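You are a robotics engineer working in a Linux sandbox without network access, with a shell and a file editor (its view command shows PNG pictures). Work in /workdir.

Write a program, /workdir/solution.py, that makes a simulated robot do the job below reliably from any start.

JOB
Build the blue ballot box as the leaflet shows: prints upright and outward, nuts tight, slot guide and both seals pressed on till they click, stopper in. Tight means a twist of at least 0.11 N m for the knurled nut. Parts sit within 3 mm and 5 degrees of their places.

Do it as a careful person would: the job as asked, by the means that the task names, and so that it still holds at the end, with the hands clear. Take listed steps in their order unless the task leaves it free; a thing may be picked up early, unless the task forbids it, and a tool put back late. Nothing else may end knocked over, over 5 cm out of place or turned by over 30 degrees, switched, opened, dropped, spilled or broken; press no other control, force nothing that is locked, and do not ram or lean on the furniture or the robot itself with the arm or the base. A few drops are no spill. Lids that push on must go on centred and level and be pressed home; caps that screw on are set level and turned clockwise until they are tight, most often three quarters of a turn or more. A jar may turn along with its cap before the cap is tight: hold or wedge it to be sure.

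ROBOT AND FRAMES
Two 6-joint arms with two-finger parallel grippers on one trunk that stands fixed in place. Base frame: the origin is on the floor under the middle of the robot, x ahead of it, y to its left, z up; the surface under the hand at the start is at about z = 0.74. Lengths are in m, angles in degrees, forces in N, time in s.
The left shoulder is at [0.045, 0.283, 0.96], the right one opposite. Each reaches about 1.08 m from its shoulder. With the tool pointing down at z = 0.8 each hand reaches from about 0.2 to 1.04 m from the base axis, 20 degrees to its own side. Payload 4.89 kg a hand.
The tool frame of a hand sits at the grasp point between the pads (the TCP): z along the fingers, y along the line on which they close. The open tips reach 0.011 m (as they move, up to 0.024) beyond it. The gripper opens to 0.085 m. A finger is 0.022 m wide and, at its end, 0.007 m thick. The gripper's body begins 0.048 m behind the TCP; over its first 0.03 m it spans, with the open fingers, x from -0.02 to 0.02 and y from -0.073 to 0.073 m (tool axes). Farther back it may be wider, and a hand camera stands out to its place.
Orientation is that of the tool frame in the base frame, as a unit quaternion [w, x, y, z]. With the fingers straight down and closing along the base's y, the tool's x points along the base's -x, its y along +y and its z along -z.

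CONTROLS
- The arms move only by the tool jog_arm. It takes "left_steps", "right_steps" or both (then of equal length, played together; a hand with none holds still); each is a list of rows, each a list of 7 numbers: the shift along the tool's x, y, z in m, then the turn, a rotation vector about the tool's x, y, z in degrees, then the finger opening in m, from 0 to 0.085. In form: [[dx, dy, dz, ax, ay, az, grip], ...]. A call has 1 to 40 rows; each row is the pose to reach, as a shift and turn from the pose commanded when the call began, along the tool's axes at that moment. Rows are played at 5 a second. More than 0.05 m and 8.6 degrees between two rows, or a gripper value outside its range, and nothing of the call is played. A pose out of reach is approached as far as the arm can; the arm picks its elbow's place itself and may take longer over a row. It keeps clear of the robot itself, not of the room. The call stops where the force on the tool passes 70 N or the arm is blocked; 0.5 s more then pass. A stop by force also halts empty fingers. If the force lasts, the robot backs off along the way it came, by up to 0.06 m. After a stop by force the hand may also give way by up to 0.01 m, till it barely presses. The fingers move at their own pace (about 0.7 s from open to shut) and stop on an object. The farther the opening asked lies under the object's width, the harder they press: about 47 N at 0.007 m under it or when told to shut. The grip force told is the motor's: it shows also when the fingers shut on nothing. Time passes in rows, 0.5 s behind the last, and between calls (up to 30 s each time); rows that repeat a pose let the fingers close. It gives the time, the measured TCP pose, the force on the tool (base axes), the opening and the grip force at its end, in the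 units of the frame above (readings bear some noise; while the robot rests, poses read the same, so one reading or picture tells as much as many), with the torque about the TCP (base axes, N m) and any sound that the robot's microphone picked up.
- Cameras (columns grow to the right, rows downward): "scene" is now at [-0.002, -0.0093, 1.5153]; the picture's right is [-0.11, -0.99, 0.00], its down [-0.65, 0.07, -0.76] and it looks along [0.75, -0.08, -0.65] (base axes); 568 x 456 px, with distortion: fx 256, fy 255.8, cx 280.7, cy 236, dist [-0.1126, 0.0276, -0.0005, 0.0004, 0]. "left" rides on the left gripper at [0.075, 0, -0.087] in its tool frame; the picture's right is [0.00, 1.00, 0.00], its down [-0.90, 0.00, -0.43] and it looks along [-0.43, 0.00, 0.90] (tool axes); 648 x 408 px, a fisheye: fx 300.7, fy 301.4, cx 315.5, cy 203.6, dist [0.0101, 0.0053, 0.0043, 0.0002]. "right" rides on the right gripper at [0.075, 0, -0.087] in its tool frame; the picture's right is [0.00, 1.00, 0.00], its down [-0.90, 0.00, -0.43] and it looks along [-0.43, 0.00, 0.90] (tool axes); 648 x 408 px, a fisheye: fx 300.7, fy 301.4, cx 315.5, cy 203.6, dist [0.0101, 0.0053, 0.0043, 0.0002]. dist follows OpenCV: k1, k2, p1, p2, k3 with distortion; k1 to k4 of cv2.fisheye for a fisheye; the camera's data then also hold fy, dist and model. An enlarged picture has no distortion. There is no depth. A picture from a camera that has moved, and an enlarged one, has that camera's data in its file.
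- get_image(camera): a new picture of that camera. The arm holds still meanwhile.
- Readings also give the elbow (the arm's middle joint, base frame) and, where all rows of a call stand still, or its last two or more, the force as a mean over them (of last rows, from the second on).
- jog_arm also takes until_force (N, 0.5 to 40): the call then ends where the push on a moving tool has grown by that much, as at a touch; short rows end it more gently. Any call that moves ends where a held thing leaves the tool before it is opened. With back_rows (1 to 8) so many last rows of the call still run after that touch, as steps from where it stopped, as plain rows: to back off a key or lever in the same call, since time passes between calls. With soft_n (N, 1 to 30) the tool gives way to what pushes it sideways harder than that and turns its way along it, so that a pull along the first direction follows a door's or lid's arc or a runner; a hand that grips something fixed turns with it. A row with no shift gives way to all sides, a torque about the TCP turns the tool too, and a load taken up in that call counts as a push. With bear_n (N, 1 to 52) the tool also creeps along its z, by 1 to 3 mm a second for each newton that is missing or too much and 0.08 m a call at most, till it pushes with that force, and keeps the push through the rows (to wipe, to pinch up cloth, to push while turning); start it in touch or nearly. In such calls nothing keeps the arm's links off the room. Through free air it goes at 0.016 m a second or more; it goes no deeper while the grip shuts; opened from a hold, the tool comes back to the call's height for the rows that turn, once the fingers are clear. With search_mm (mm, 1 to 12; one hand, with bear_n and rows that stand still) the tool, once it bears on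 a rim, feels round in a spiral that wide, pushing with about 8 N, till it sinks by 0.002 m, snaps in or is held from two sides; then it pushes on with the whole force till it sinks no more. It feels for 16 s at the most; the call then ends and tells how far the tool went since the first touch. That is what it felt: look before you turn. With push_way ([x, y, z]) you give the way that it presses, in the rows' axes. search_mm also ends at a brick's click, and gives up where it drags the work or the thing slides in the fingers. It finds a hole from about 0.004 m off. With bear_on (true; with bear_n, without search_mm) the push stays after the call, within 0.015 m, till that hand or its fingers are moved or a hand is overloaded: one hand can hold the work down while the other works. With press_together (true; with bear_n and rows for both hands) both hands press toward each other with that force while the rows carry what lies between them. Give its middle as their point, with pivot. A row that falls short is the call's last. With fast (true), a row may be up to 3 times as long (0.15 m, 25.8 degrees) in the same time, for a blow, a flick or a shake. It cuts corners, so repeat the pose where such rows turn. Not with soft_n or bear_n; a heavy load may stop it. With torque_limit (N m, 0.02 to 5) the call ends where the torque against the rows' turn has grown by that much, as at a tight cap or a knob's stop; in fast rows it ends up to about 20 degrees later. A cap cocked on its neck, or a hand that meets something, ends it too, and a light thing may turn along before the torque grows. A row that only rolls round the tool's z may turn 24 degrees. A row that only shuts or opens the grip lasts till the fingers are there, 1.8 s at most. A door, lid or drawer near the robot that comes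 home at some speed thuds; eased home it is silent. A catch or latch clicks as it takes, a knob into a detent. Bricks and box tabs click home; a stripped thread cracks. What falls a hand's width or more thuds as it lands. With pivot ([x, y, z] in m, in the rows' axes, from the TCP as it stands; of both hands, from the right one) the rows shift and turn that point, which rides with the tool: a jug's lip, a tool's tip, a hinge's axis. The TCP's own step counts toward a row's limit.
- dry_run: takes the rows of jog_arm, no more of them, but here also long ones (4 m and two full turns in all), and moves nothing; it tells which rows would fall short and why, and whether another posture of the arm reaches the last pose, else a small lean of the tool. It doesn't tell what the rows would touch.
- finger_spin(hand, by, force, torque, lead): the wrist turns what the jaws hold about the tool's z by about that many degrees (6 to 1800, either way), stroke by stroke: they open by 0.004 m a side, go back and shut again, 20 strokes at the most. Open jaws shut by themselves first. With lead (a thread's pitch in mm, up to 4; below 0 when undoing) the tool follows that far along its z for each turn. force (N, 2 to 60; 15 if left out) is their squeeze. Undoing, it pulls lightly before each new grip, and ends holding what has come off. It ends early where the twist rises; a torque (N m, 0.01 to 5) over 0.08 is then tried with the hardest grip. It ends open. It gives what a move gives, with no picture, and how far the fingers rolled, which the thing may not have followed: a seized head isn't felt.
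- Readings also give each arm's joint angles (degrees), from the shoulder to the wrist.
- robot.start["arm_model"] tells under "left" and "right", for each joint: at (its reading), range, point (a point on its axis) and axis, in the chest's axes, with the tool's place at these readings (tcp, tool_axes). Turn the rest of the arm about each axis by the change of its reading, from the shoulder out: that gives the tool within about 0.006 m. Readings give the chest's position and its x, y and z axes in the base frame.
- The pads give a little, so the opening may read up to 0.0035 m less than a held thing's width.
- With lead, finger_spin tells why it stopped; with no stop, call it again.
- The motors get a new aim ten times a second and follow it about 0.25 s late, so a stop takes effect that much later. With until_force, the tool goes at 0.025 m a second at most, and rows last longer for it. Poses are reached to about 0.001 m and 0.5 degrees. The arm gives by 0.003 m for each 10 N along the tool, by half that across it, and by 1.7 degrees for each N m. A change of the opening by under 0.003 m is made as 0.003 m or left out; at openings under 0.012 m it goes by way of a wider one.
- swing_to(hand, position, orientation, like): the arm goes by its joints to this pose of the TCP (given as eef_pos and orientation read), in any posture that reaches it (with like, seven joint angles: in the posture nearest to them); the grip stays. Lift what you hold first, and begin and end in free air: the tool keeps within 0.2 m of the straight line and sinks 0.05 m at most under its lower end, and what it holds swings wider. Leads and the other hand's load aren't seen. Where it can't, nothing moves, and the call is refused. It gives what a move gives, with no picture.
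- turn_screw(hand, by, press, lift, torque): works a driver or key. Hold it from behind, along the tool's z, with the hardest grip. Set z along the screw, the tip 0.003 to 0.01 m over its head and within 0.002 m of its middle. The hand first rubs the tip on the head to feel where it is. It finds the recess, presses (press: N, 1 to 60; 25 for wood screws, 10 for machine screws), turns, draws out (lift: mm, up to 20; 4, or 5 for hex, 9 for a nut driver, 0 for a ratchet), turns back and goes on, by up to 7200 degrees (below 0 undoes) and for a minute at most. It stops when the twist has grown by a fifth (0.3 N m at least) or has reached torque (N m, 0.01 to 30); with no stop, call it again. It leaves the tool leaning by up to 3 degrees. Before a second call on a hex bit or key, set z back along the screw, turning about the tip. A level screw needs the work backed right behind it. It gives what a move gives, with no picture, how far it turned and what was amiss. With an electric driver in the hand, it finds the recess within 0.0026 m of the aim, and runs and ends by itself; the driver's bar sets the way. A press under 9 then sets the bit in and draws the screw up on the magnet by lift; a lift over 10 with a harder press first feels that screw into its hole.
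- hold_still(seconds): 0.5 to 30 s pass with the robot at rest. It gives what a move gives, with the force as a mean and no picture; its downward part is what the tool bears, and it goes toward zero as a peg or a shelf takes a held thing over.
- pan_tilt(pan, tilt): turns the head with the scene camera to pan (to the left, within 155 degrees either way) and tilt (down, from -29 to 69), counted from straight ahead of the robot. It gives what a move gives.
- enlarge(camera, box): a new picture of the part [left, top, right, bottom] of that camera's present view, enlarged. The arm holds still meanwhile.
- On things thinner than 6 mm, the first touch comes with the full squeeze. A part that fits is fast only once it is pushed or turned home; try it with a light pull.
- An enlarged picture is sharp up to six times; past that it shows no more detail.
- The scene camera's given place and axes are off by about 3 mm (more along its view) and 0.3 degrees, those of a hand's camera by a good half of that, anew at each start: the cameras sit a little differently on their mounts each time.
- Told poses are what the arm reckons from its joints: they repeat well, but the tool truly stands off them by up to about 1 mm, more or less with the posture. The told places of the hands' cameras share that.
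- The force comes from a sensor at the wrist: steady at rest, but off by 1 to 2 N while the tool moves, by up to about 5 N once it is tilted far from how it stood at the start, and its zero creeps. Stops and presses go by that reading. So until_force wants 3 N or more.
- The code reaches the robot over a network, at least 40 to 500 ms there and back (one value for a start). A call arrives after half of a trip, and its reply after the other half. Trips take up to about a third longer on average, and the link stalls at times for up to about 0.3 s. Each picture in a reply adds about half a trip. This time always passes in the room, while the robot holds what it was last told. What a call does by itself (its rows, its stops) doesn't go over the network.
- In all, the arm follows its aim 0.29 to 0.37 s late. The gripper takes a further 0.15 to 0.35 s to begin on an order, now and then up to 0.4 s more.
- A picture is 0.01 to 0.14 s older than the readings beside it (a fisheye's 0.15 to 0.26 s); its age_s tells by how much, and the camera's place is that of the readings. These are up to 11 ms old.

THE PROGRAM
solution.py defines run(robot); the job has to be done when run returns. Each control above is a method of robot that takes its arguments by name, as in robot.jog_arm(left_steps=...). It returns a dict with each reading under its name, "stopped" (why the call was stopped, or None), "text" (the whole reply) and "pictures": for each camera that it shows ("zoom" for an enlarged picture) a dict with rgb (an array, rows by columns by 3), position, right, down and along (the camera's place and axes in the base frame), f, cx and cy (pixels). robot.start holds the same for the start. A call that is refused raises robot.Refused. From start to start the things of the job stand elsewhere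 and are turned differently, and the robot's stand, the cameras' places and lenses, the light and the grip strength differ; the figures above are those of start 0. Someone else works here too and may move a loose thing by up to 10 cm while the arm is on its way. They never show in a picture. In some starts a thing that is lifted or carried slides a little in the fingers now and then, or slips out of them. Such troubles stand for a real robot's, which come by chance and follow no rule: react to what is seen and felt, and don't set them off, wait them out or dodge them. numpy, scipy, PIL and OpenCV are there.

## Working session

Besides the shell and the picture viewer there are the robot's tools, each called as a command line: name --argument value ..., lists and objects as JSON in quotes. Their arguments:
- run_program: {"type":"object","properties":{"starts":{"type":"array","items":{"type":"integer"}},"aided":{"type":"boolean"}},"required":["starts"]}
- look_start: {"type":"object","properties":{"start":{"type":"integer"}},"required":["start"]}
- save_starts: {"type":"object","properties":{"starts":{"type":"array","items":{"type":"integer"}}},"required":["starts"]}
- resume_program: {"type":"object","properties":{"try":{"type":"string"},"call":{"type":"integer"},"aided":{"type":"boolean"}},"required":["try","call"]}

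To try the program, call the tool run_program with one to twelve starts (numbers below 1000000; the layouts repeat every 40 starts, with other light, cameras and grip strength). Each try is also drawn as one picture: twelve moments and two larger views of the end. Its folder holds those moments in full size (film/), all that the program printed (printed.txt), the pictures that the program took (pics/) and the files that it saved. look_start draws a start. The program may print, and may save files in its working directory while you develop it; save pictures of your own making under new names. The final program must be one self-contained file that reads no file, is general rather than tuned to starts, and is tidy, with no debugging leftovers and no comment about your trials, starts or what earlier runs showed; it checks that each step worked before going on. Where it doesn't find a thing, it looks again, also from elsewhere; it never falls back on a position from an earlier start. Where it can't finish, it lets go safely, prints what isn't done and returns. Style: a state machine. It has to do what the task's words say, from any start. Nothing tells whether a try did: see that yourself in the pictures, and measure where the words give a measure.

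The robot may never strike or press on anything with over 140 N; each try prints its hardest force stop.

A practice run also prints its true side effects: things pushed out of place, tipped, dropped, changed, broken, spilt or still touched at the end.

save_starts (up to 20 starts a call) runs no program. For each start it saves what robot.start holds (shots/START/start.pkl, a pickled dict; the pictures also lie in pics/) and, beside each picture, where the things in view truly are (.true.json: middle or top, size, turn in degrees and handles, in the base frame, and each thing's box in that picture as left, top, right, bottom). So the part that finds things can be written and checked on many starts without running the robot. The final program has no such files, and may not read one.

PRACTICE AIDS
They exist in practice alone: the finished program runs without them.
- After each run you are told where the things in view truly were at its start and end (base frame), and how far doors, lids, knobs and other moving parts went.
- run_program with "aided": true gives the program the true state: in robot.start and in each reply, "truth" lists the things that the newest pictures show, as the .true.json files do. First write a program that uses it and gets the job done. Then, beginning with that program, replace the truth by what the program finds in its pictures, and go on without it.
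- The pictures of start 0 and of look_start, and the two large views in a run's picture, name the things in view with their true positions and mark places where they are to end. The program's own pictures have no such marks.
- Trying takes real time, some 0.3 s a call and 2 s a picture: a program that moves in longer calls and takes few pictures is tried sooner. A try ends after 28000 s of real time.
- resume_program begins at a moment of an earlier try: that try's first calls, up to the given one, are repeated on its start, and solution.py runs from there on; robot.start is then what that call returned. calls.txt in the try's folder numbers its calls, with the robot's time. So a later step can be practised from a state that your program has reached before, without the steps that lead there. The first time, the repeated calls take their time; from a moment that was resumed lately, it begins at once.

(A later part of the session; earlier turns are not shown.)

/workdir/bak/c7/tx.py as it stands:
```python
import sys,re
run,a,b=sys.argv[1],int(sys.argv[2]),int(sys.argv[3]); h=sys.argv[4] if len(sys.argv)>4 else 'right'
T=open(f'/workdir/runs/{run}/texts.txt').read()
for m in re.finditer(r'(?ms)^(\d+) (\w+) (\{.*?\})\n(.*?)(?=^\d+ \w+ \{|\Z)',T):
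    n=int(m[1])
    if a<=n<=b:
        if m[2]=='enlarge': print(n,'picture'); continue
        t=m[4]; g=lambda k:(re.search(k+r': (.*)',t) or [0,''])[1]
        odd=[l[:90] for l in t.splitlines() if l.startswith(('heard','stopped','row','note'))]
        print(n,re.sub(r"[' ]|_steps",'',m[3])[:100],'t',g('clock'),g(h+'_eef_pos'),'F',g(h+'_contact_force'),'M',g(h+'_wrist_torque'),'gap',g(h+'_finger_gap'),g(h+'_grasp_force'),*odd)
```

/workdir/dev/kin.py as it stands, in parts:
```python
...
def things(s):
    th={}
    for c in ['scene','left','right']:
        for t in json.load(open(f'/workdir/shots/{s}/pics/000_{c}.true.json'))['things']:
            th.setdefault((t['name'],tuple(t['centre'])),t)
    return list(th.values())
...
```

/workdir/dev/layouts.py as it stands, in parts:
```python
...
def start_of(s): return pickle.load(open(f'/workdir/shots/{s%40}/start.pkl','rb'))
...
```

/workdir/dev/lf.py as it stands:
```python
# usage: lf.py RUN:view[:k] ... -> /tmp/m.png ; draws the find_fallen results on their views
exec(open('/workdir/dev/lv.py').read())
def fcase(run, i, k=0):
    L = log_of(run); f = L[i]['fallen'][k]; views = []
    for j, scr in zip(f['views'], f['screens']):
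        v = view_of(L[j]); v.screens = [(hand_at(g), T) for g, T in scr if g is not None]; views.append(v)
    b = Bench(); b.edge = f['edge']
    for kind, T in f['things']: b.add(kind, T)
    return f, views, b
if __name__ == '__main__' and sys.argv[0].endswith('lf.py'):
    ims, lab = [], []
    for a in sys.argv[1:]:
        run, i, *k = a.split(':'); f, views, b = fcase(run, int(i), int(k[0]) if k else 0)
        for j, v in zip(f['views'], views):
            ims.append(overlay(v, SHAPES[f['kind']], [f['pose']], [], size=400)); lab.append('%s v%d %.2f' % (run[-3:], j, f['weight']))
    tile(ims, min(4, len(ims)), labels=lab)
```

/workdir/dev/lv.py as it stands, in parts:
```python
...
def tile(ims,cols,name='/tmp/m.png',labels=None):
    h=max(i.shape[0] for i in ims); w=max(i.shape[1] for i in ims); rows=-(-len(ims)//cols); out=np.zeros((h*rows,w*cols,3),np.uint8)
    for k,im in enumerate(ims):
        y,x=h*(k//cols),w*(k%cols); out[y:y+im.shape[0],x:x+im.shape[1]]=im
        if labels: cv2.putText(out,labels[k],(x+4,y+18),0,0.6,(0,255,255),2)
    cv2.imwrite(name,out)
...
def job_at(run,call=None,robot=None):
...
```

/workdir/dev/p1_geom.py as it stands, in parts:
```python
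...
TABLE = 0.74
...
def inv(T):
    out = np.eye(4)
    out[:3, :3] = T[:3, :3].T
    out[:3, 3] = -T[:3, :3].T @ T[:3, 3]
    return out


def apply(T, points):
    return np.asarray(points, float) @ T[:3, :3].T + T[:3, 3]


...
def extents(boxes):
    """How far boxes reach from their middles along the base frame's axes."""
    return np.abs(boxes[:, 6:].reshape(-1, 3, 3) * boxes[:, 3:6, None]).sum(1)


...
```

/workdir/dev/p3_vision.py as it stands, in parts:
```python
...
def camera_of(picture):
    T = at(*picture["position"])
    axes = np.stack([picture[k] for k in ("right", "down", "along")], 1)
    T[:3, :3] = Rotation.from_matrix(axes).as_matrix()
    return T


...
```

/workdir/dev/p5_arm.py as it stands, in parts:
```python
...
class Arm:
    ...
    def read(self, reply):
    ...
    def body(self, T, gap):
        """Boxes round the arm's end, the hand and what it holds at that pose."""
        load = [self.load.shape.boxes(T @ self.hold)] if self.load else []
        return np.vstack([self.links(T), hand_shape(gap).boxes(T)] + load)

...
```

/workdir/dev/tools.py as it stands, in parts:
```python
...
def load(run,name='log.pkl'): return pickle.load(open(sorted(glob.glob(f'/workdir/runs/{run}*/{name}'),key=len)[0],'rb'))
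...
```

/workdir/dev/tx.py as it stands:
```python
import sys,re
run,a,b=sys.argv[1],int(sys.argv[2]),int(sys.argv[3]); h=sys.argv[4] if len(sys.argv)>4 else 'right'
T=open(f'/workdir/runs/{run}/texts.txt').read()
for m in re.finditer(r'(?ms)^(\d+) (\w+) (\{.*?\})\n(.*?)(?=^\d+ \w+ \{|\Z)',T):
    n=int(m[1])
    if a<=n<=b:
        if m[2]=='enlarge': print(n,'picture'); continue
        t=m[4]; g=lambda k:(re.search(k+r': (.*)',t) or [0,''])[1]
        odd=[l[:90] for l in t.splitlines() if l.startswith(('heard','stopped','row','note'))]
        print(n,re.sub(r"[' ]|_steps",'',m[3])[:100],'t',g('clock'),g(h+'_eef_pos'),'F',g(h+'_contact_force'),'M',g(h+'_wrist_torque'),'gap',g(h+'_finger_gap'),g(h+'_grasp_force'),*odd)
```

View /tmp/m.png

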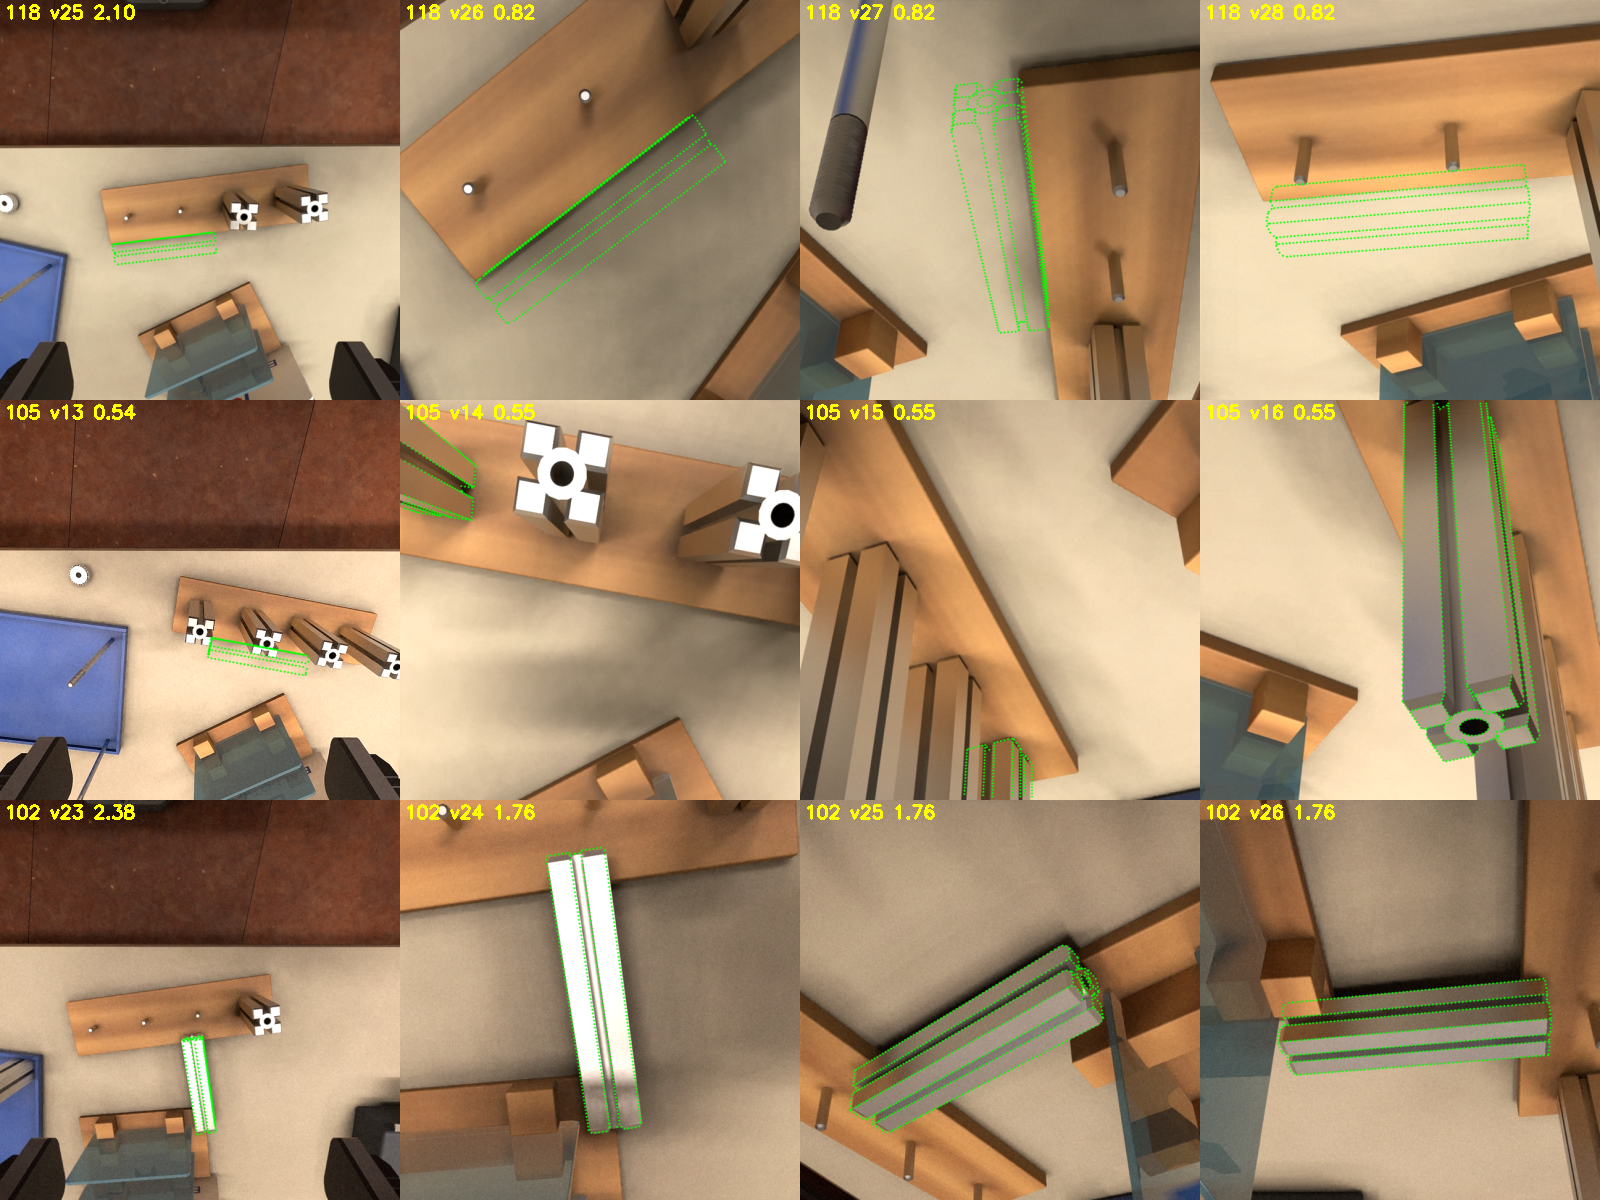

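```bash
cd /workdir && for r in 100 101 76 104; do echo "=== $r"; grep -E "DROPPED|fallen|put_aside|set_down|TROUBLE|blocked" runs/026_start$r/trace.txt | sed -e 's/  */ /g' -e 's/|.*//' -e 's/hints [0-9] //' -e 's/ cpu.*//' | cut -d' ' -f2,4- | cut -c1-110 | head -$([ $r = 100 ] && echo 32 || echo 62) | awk -v r=$r '!(r==104 && NR>14)'; done
```

```text
=== 100
34 TROUBLE the base didn't slide all the way 
42 TROUBLE the base has been moved 
50 TROUBLE the base has been moved 
152 TROUBLE the post doesn't find its opening 
441 DROPPED nut row 14 of 20 0.6819 -0.0120 0.9244 yaw 31.91 lean 0.11
442 TROUBLE the nut has left the fingers 
446 fallen nut ['v110'] 0.54 0.6544 0.0031 0.7400 yaw 0.00 lean 0.00
454 fallen nut ['v111', 'v112', 'v113'] 0.19 0.6577 0.0059 0.7403 yaw -0.00 lean 0.90
454 fallen nut ['v110'] 0.21 0.7221 0.0639 0.7561 yaw 0.37 lean 66.34
457 fallen nut ['v114'] 0.51 0.6695 -0.2275 0.7521 yaw -4.77 lean 93.60
464 fallen nut ['v115', 'v116', 'v117'] 0.06 0.6565 -0.2165 0.8077 yaw -12.85 lean 91.07
464 fallen nut ['v114'] 0.38 0.7592 0.1670 0.7498 yaw 165.42 lean 90.00
473 fallen nut ['v118', 'v119', 'v120'] -0.05 0.7586 0.1617 0.7374 yaw -4.98 lean 96.44
477 fallen nut ['v121'] 0.45 0.8553 -0.0132 0.7497 yaw 72.43 lean 90.00
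483 fallen nut ['v122', 'v123', 'v124'] -0.05 0.8731 -0.0601 0.7131 yaw 23.35 lean 89.95
483 fallen nut ['v121'] 0.33 0.7177 0.0495 0.7598 yaw 174.11 lean 90.00
490 fallen nut ['v125', 'v126', 'v127'] 0.01 0.7375 0.0574 0.7598 yaw -0.65 lean 83.75
492 fallen nut ['v128'] 0.24 0.6657 -0.0297 0.7493 yaw 175.22 lean 86.33
495 fallen nut ['v129'] 0.57 0.6638 -0.2586 0.7486 yaw -12.75 lean 94.79
502 fallen nut ['v130', 'v131', 'v132'] -0.03 0.6658 -0.2562 0.7358 yaw -12.94 lean 94.09
502 fallen nut ['v129'] 0.10 0.6545 -0.0927 0.8800 yaw 166.31 lean 80.30
505 fallen nut ['v133'] 0.63 0.8264 0.4283 0.7463 yaw 83.31 lean 59.05
511 fallen nut ['v134', 'v135', 'v136'] -0.03 0.8019 0.4452 0.7437 yaw 92.23 lean 46.71
511 fallen nut ['v133'] 0.52 0.7700 0.3556 0.7460 yaw 74.05 lean 59.00
517 fallen nut ['v137', 'v138', 'v139'] -0.04 0.7632 0.3829 0.7534 yaw 4.93 lean 86.86
519 fallen nut ['v140'] 0.98 1.0190 -0.1447 0.7460 yaw 0.00 lean 59.05
527 fallen nut ['v141', 'v142', 'v143'] 0.30 1.0490 -0.1557 0.7531 yaw 0.60 lean 44.94
527 fallen nut ['v140'] 0.49 1.0982 0.0369 0.7400 yaw 0.00 lean 0.00
530 fallen nut ['v144'] 0.45 1.0162 0.0486 0.7434 yaw -17.50 lean 58.33
538 fallen nut ['v145', 'v146', 'v147'] 0.04 1.0581 0.0213 0.7464 yaw -99.73 lean 94.00
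538 fallen nut ['v144'] 0.92 1.0489 -0.1449 0.7463 yaw 9.26 lean 59.00
545 fallen nut ['v148', 'v149', 'v150'] 0.30 1.0600 -0.1440 0.7420 yaw 7.81 lean 47.91
=== 101
33 TROUBLE the base didn't slide all the way 
41 TROUBLE the base has been moved 
41 put_aside guide 0.9618 -0.2140 0.7401 yaw 89.72 lean 0.01
46 set_down 0.8295 -0.6800 0.7400 yaw -45.28 lean 0.00
60 DROPPED post row 3 of 15 0.7144 0.0952 0.9147 yaw -7.89 lean 0.36
61 TROUBLE the post has left the fingers 
67 fallen post ['v19'] 0.49 0.7120 0.0969 0.7497 yaw -14.64 lean 0.36
73 fallen post ['v20', 'v21', 'v22'] 0.81 0.7112 0.0973 0.7505 yaw -14.74 lean 0.50
335 DROPPED nut row 5 of 18 0.6820 -0.2591 0.9234 yaw 1.95 lean 0.39
336 TROUBLE the nut has left the fingers 
340 fallen nut ['v86'] 0.99 0.6477 -0.2657 0.7400 yaw 0.00 lean 0.00
347 fallen nut ['v87', 'v88', 'v89'] 0.87 0.6468 -0.2650 0.7401 yaw -0.00 lean 0.01
441 put_aside nut 1.1163 -0.1532 0.7399 yaw -0.00 lean 0.00
441 TROUBLE no hand can get at the nut 
443 fallen nut ['v116'] 0.88 1.0278 -0.1658 0.7456 yaw -8.26 lean 59.03
449 fallen nut ['v117', 'v118', 'v119'] 0.12 1.0279 -0.1684 0.7424 yaw -8.17 lean 59.61
449 fallen nut ['v116'] 0.85 1.0278 -0.1972 0.7456 yaw 0.00 lean 59.03
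455 fallen nut ['v120', 'v121', 'v122'] 0.27 1.0364 -0.1681 0.7487 yaw -8.95 lean 39.74
457 fallen nut ['v123'] 0.58 1.0933 -0.1709 0.7456 yaw -8.27 lean 59.09
463 fallen nut ['v124', 'v125', 'v126'] 0.07 1.1193 -0.1361 0.7454 yaw 148.09 lean 59.19
463 fallen nut ['v123'] 0.68 1.0362 -0.1465 0.7459 yaw 0.00 lean 59.09
469 fallen nut ['v127', 'v128', 'v129'] 0.27 1.0413 -0.1858 0.7422 yaw -0.23 lean 49.88
471 fallen nut ['v130'] 0.76 1.0029 -0.1611 0.7457 yaw -8.27 lean 59.09
479 fallen nut ['v131', 'v132', 'v133'] 0.23 1.0531 -0.1562 0.7521 yaw -0.69 lean 127.86
479 fallen nut ['v130'] 0.91 1.0011 -0.1834 0.7462 yaw -8.27 lean 59.05
485 fallen nut ['v134', 'v135', 'v136'] 0.35 1.0226 -0.1770 0.7552 yaw -8.26 lean 59.00
487 fallen nut ['v137'] 1.20 0.7570 0.0209 0.7399 yaw -0.00 lean 0.01
495 fallen nut ['v138', 'v139', 'v140'] 0.86 0.7564 0.0223 0.7395 yaw -0.00 lean 0.01
574 DROPPED seal row 9 of 13 0.8880 -0.2221 0.9141 yaw 101.23 lean 0.10
575 TROUBLE the seal has left the fingers 
579 fallen seal ['v160'] 0.14 1.0588 -0.1960 0.7480 yaw 168.81 lean 90.00
581 fallen seal ['v161'] 1.89 0.9500 -0.2298 0.7427 yaw -19.66 lean 82.44
589 fallen seal ['v162', 'v163', 'v164'] 0.78 0.9488 -0.2315 0.7475 yaw -20.26 lean 87.74
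589 put_aside seal 0.9488 -0.2315 0.7475 yaw -20.26 lean 87.74
589 TROUBLE no hand can get at the seal 
593 fallen seal ['v165'] 0.69 0.9579 -0.2390 0.7486 yaw -80.33 lean 84.19
600 fallen seal ['v166', 'v167', 'v168'] 1.22 0.9486 -0.2317 0.7480 yaw -20.24 lean 89.47
600 put_aside seal 0.9486 -0.2317 0.7480 yaw -20.24 lean 89.47
600 TROUBLE no hand can get at the seal 
604 fallen seal ['v169'] 0.32 0.9609 -0.2264 0.7480 yaw 73.56 lean 90.00
611 fallen seal ['v170', 'v171', 'v172'] 0.89 0.9487 -0.2317 0.7481 yaw -21.80 lean 89.95
611 put_aside seal 0.9487 -0.2317 0.7481 yaw -21.80 lean 89.95
611 TROUBLE no hand can get at the seal 
615 fallen seal ['v173'] 0.79 0.9600 -0.2388 0.7452 yaw -79.83 lean 84.91
622 fallen seal ['v174', 'v175', 'v176'] 1.24 0.9487 -0.2318 0.7478 yaw -30.05 lean 89.99
622 put_aside seal 0.9487 -0.2318 0.7478 yaw -30.05 lean 89.99
628 set_down 0.7989 -0.3157 0.7520 yaw -30.05 lean 90.00
641 fallen seal ['v179', 'v180', 'v181'] 1.23 0.7986 -0.3162 0.7481 yaw 149.65 lean 90.40
641 put_aside seal 0.7986 -0.3162 0.7481 yaw 149.65 lean 90.40
646 set_down 0.7663 -0.3200 0.7400 yaw 104.65 lean 0.00
660 fallen seal ['v184', 'v185', 'v186'] 1.32 0.7664 -0.3198 0.7404 yaw 104.64 lean 0.67
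710 DROPPED stopper row 7 of 23 0.6701 -0.3821 0.9270 yaw 97.20 lean 0.33
711 TROUBLE the stopper has left the fingers 
715 fallen stopper ['v197'] 2.23 0.6593 -0.4092 0.7680 yaw 94.63 lean 179.98
722 fallen stopper ['v198', 'v199', 'v200'] 1.24 0.6597 -0.4086 0.7653 yaw 94.68 lean 179.39
722 put_aside stopper 0.6597 -0.4086 0.7653 yaw 94.68 lean 179.39
722 TROUBLE no hand can get at the stopper 
724 fallen stopper ['v201'] 2.25 0.6596 -0.4095 0.7680 yaw 94.61 lean 179.99
731 fallen stopper ['v202', 'v203', 'v204'] 1.24 0.6595 -0.4087 0.7650 yaw 94.59 lean 178.34
731 put_aside stopper 0.6595 -0.4087 0.7650 yaw 94.59 lean 178.34
731 TROUBLE no hand can get at the stopper 
733 fallen stopper ['v205'] 2.18 0.6600 -0.4093 0.7401 yaw 94.62 lean 0.01
=== 76
24 put_aside nut 0.9075 -0.1750 0.7399 yaw 0.00 lean 0.00
29 set_down 0.6459 0.0400 0.7400 yaw 45.00 lean 0.00
239 DROPPED nut row 7 of 22 0.6693 -0.4167 0.8931 yaw 14.17 lean 0.25
240 TROUBLE the nut has left the fingers 
244 fallen nut ['v63'] 0.90 0.6653 -0.4493 0.7400 yaw -0.00 lean 0.00
251 fallen nut ['v64', 'v65', 'v66'] 0.88 0.6665 -0.4489 0.7393 yaw 0.00 lean 0.57
444 DROPPED seal row 3 of 21 0.6633 -0.5064 0.8858 yaw 134.99 lean 0.33
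445 TROUBLE the seal has left the fingers 
449 fallen seal ['v120'] 2.70 0.6624 -0.5068 0.7404 yaw 134.99 lean 0.08
456 fallen seal ['v121', 'v122', 'v123'] 1.27 0.6638 -0.5060 0.7388 yaw 134.99 lean 0.54
528 put_aside stopper 0.7146 -0.6171 0.7493 yaw 97.21 lean 87.32
532 TROUBLE the fingers missed the stopper 
536 fallen stopper ['v139'] 2.89 0.7181 -0.6140 0.7456 yaw 97.38 lean 100.96
544 fallen stopper ['v140', 'v141', 'v142'] 2.06 0.7172 -0.6137 0.7482 yaw 96.29 lean 92.61
544 put_aside stopper 0.7172 -0.6137 0.7482 yaw 96.29 lean 92.61
549 set_down 0.6660 -0.7200 0.7400 yaw 6.29 lean 0.00
550 ! right row 16 (right hand): the arm was blocked [ 1.4 -1.8 1.2] z 0.8019 gap 0.0339
550 TROUBLE the right hand was held up on its way 
=== 104
24 put_aside nut 0.7900 -0.3138 0.7399 yaw 0.00 lean 0.00
29 set_down 0.6859 -0.3600 0.7400 yaw 45.00 lean 0.00
35 put_aside seal 0.7280 -0.3184 0.7402 yaw 63.48 lean 0.01
40 set_down 0.7253 -0.4000 0.7400 yaw 63.48 lean 0.00
55 TROUBLE the base has been moved 
88 DROPPED post row 11 of 18 0.8629 -0.3103 0.9158 yaw -9.63 lean 0.03
89 TROUBLE the post has left the fingers 
93 fallen post ['v25'] 1.99 0.9911 -0.4384 0.7527 yaw -3.86 lean 89.59
99 fallen post ['v26', 'v27', 'v28'] 0.55 0.9961 -0.4412 0.7527 yaw -12.65 lean 93.99
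99 fallen post ['v25'] 1.96 1.0174 -0.1409 0.7403 yaw 170.08 lean 87.74
105 fallen post ['v29', 'v30', 'v31'] 0.48 1.0189 -0.1385 0.7423 yaw -171.23 lean 94.74
107 fallen post ['v32'] 1.82 0.8443 -0.2836 0.7500 yaw 168.38 lean 0.05
113 fallen post ['v33', 'v34', 'v35'] 2.08 0.8437 -0.2835 0.7504 yaw 167.98 lean 0.25
143 put_aside post 0.8437 -0.2835 0.7504 yaw 167.98 lean 0.25
```

```bash
cd /workdir && python3 dev/lf.py 026_start100:110 026_start100:111 026_start101:116 026_start101:117 026_start104:25 026_start104:26 026_start101:197 026_start101:198
```

```text
(no output)
```

View /tmp/m.png

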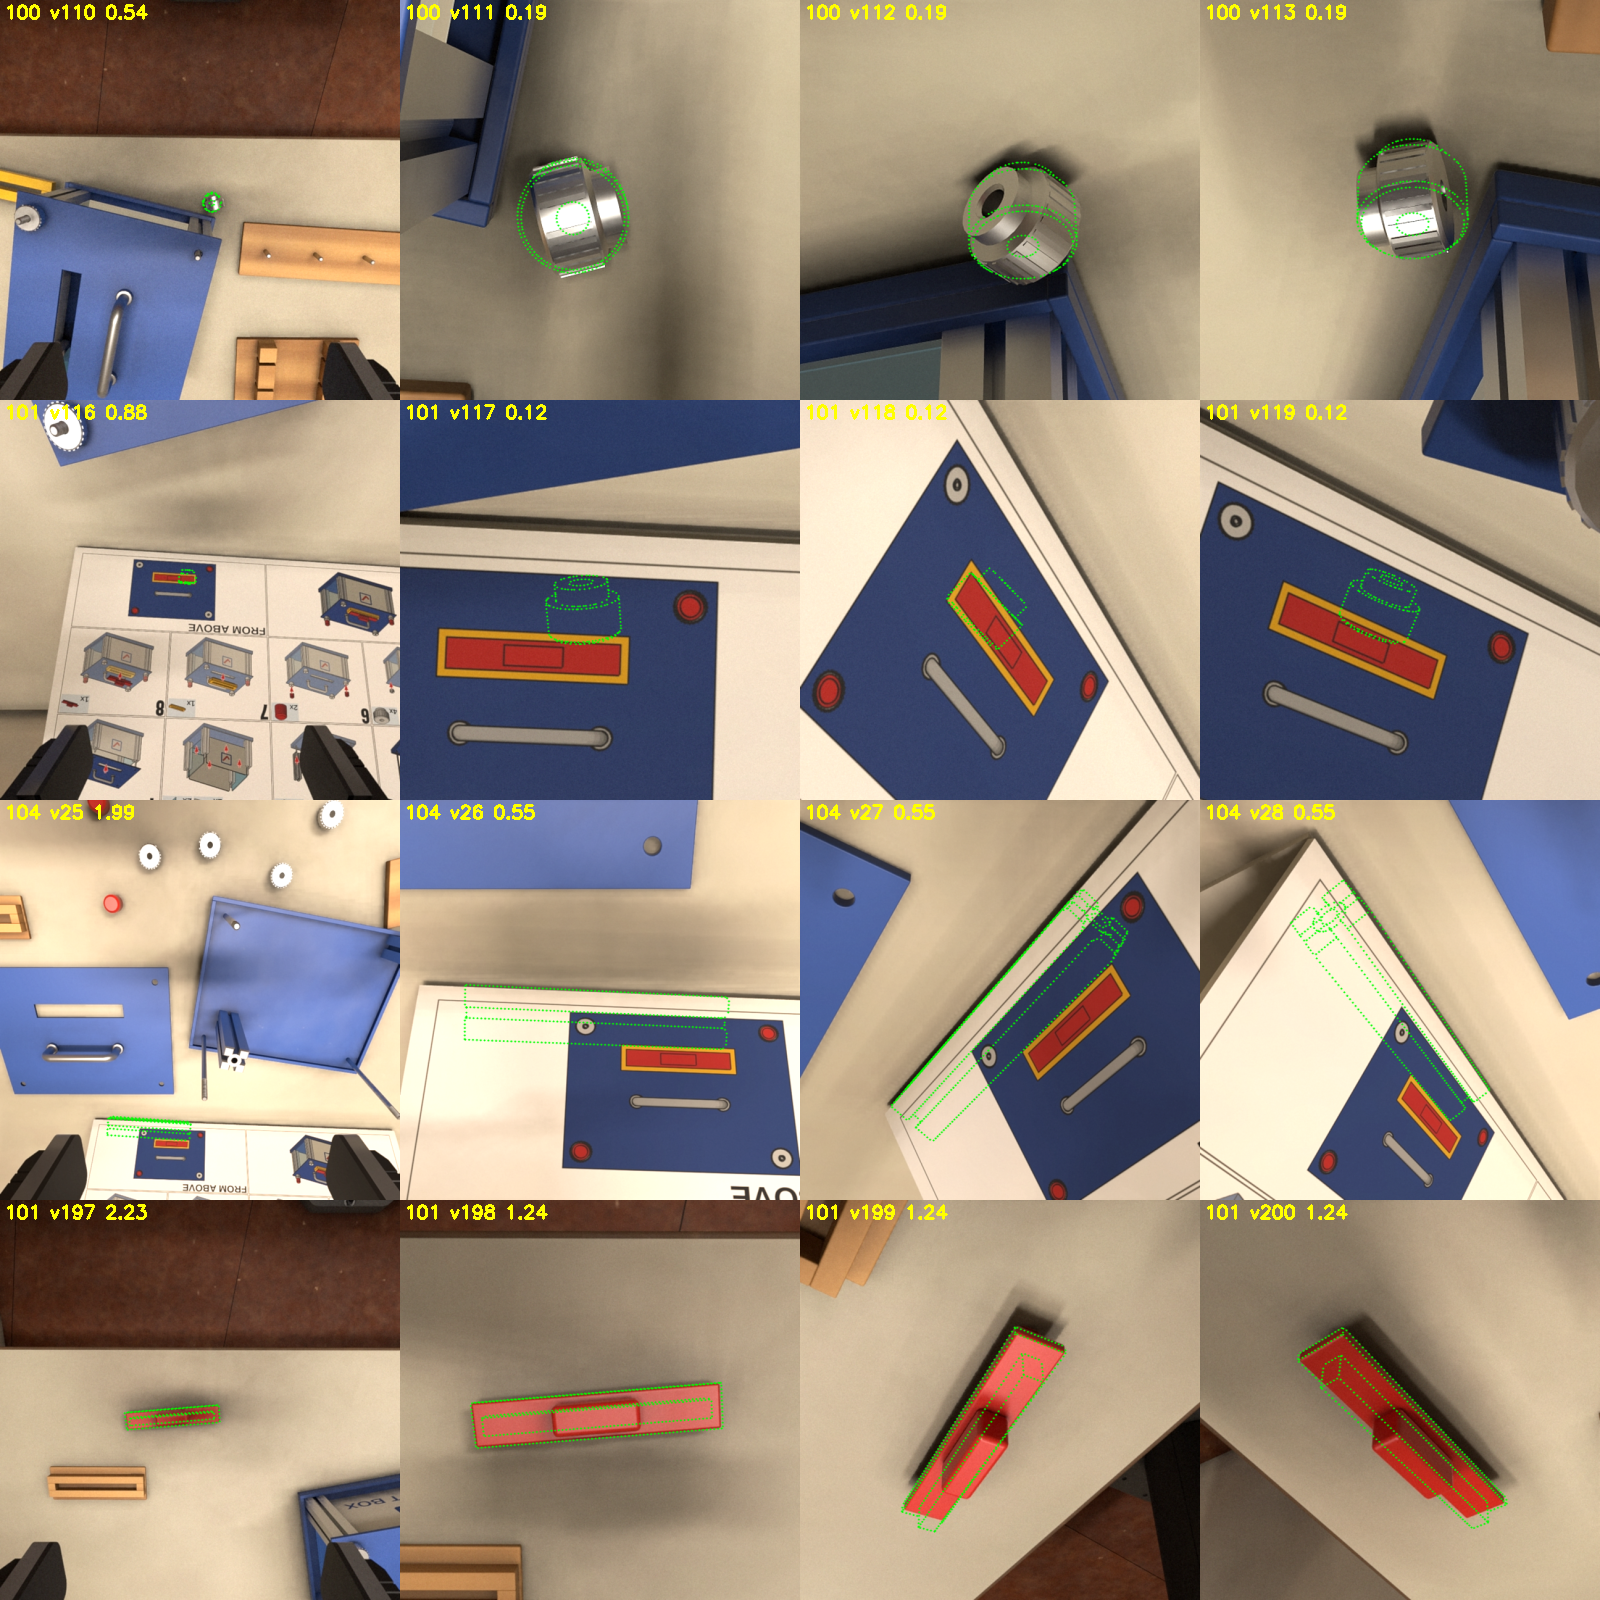

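```bash
cd /workdir && export OMP_NUM_THREADS=1 && cat dev/layouts.py | head -40; python3 - <<'E'
import json,glob,collections
names=collections.Counter(); rows=[]
for f in sorted(glob.glob('shots/*/pics/*scene.true.json'))[:3]:
    d=json.load(open(f)); d=d if isinstance(d,list) else d.get('things',d)
    print([ (t['name']) for t in d][:40]); break
E
ls shots | head -50 | tr '\n' ' '
```

```text
exec(open('/workdir/dev/tools.py').read())
KINDS={'ballot box base':'base','ballot box top plate':'top','corner post':'post','knurled nut':'nut','printed panel':'printed','red seal':'seal','slot guide':'guide','slot stopper':'stopper','window panel':'window'}
def start_of(s): return pickle.load(open(f'/workdir/shots/{s%40}/start.pkl','rb'))
def bench_of(s):
    b=Bench(); b.edge=0.58; T=things(s)
    for t in sorted(T,key=lambda t:t['centre'][0]):
        k=KINDS[t['name']]; P=at(t['centre'][0],t['centre'][1],t['foot_top_z'][0])@rz(t['yaw'])
        if k=='stopper' and t['tilt']>45: P=at(*t['centre'][:2],TABLE+0.009)@rz(t['yaw'])@rx(90)@at(z=-0.014)
        if k=='stopper' and 0.745<t['foot_top_z'][0]: b.add(k,P,b.add('stand',at(z=-0.007)@P))
        else: b.add(k,P)
    pans=b.all('window')+b.all('printed'); c=np.mean([p.pose[:3,3] for p in pans],0)
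    rack=b.add('rack',at(c[0],c[1],TABLE)@rz(yaw_of(pans[0].pose)))
    for p,sl in zip(pans,RACK_SLOTS): p.carrier=rack; p.pose=rack.pose@sl
    f=np.array([p.pose[:3,3] for p in b.all('post')]); w=np.linalg.svd(f-f.mean(0))[2][0]
    h=b.add('holder',at(*f.mean(0)[:2],TABLE)@rz(np.degrees(np.arctan2(w[1],w[0]))))
    for p in b.all('post'): p.carrier=h
    return b
['ballot box base', 'corner post', 'corner post', 'corner post', 'corner post', 'window panel', 'window panel', 'printed panel', 'printed panel', 'ballot box top plate', 'slot stopper', 'slot guide', 'knurled nut', 'red seal', 'knurled nut', 'red seal']
0 1 10 11 12 13 14 15 16 17 18 19 2 20 21 22 23 24 25 26 27 28 29 3 30 31 32 33 34 35 36 37 38 39 4 5 6 7 8 9 
```

View /workdir/runs/026_start102/film.png

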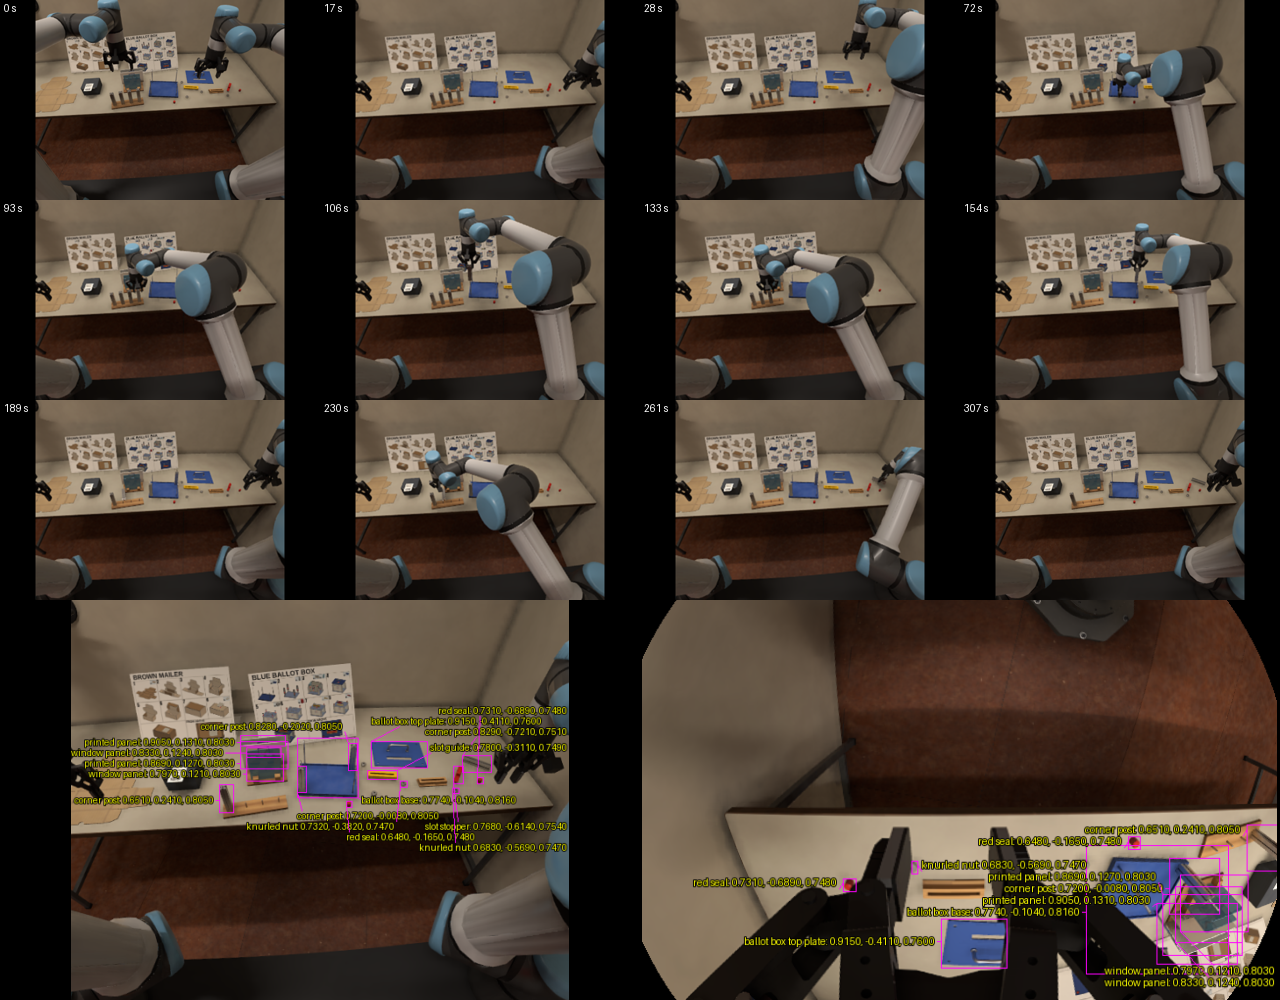

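```bash
cd /workdir && export OMP_NUM_THREADS=1 && python3 dev/tx.py 026_start102 108 108 | cut -c1-260 | head -20; python3 dev/tx.py 026_start103 62 62 | cut -c1-260| head -20;  python3 dev/tx.py 026_start76 550 551 | cut -c1-260| head -30; python3 - <<'E'
exec(open('/workdir/dev/lv.py').read())
for run,c in (('026_start102',108),('026_start102',111),('026_start103',62),('026_start76',550)):
    j=job_at(run,c); a=j.builder.right; L=a.body(a.pose,a.gap); lo=L[:,:3]-extents(L); hi=L[:,:3]+extents(L)
    print(run,c,'ymin',np.round(lo[:4,1],3),np.round(lo[4:,1].min(),3),'xmax',np.round(hi[:4,0],3),'zmin',np.round(lo[:4,2],3),'edge',j.bench.edge)
# extents of the layouts
import itertools
P=[(t['name'],*t['centre'][:2]) for s in range(40) for t in things(s)]
for n in set(p[0] for p in P): a=np.array([p[1:] for p in P if p[0]==n]); print(n,a.min(0),a.max(0))
E
```

```text
108 {right:(19,[-0.0226,-0.098,0.1013,-13.2023,55.9639,99.9769,0.036])} t 290.9 [0.7706, -0.7705, 0.8337] F [-0.2, -0.1, 1.3] M [-0.07, 0.03, 0.03] gap 0.036 0.1 stopped in row 15 (right hand): the arm was blocked (forearm on something outside); the co
62 {right:(11,[0.0294,-0.0327,-0.0091,-4.9004,-17.3566,-65.4066,0.085])} t 165.8 [0.7144, -0.7662, 0.8902] F [0.4, 0.4, -0.1] M [-0.03, 0.08, 0.05] gap 0.0851 0.1 stopped in row 7 (right hand): the arm was blocked (forearm on something outside); the com
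550 {right:(20,[0.0048,-0.1186,-0.0231,-0.9003,72.4528,98.8025,0.0])} t 1479.4 [0.6681, -0.6935, 0.8019] F [1.4, -1.8, 1.2] M [0.07, 0.16, 0.09] gap 0.0339 47.9 stopped in row 16 (right hand): the arm was blocked; the commanded pose is now the measure
551 {right:(16,[0.0768,0.042,-0.0961,0.0,0.0,0.0,0.0])} t 1483.5 [0.668, -0.6929, 0.9321] F [1.1, -1.5, 0.8] M [0.08, 0.09, 0.03] gap 0.0339 47.6
026_start102 108 ymin [-0.655 -0.967 -0.962 -0.944] -0.937 xmax [0.467 0.573 0.666 0.735] zmin [0.882 0.964 0.976 0.974] edge 0.5920000000000001
026_start102 111 ymin [-0.657 -0.967 -0.961 -0.945] -0.94 xmax [0.47  0.577 0.67  0.74 ] zmin [0.882 0.957 0.969 0.958] edge 0.5920000000000001
026_start103 62 ymin [-0.628 -0.961 -0.96  -0.936] -0.923 xmax [0.473 0.635 0.726 0.805] zmin [0.882 1.088 1.094 1.052] edge 0.5910000000000001
026_start76 550 ymin [-0.649 -0.959 -0.953 -0.939] -0.923 xmax [0.461 0.565 0.658 0.73 ] zmin [0.882 0.968 0.981 0.913] edge 0.5910000000000001
slot stopper [ 0.608 -0.738] [ 0.946 -0.331]
slot guide [ 0.638 -0.673] [ 0.97  -0.111]
window panel [ 0.774 -0.038] [0.929 0.201]
knurled nut [ 0.61  -0.704] [0.97  0.037]
ballot box base [ 0.704 -0.257] [ 0.918 -0.045]
red seal [ 0.605 -0.733] [ 1.022 -0.088]
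corner post [ 0.641 -0.137] [0.769 0.27 ]
ballot box top plate [ 0.861 -0.644] [ 1.032 -0.356]
printed panel [ 0.845 -0.02 ] [1.001 0.19 ]
```

```bash
cd /workdir && export OMP_NUM_THREADS=1 && python3 - <<'E'
exec(open('/workdir/dev/lv.py').read())
ims=[];lab=[]
for s in range(0,40,2):
    p=start_of(s)['pictures']['scene']; C=camera_of(p)
    X,Y=np.meshgrid(np.arange(1.35,0.5,-0.004),np.arange(0.6,-1.2,-0.004),indexing='ij')
    P=np.stack([X,Y,0*X+TABLE],-1).reshape(-1,3); L=apply(inv(C),P)
    K=np.array([[p['f'],0,p['cx']],[0,p.get('fy',p['f']),p['cy']],[0,0,1]])
    uv=cv2.projectPoints(L,np.zeros(3),np.zeros(3),K,np.array(p['dist']))[0].reshape(*X.shape,2).astype(np.float32)
    im=cv2.remap(np.clip(p['rgb'][...,::-1]*1.5,0,255).astype(np.uint8),uv[...,0],uv[...,1],cv2.INTER_LINEAR)
    for y in (-0.8,-0.9,-1.0): c=int((0.6-y)/0.004); im[::4,c]=(0,255,0)
    for x in (1.0,): r=int((1.35-x)/0.004); im[r,::4]=(0,255,0)
    ims.append(im); lab.append(str(s))
tile(ims,4,labels=lab)
E
```

```text
(no output)
```

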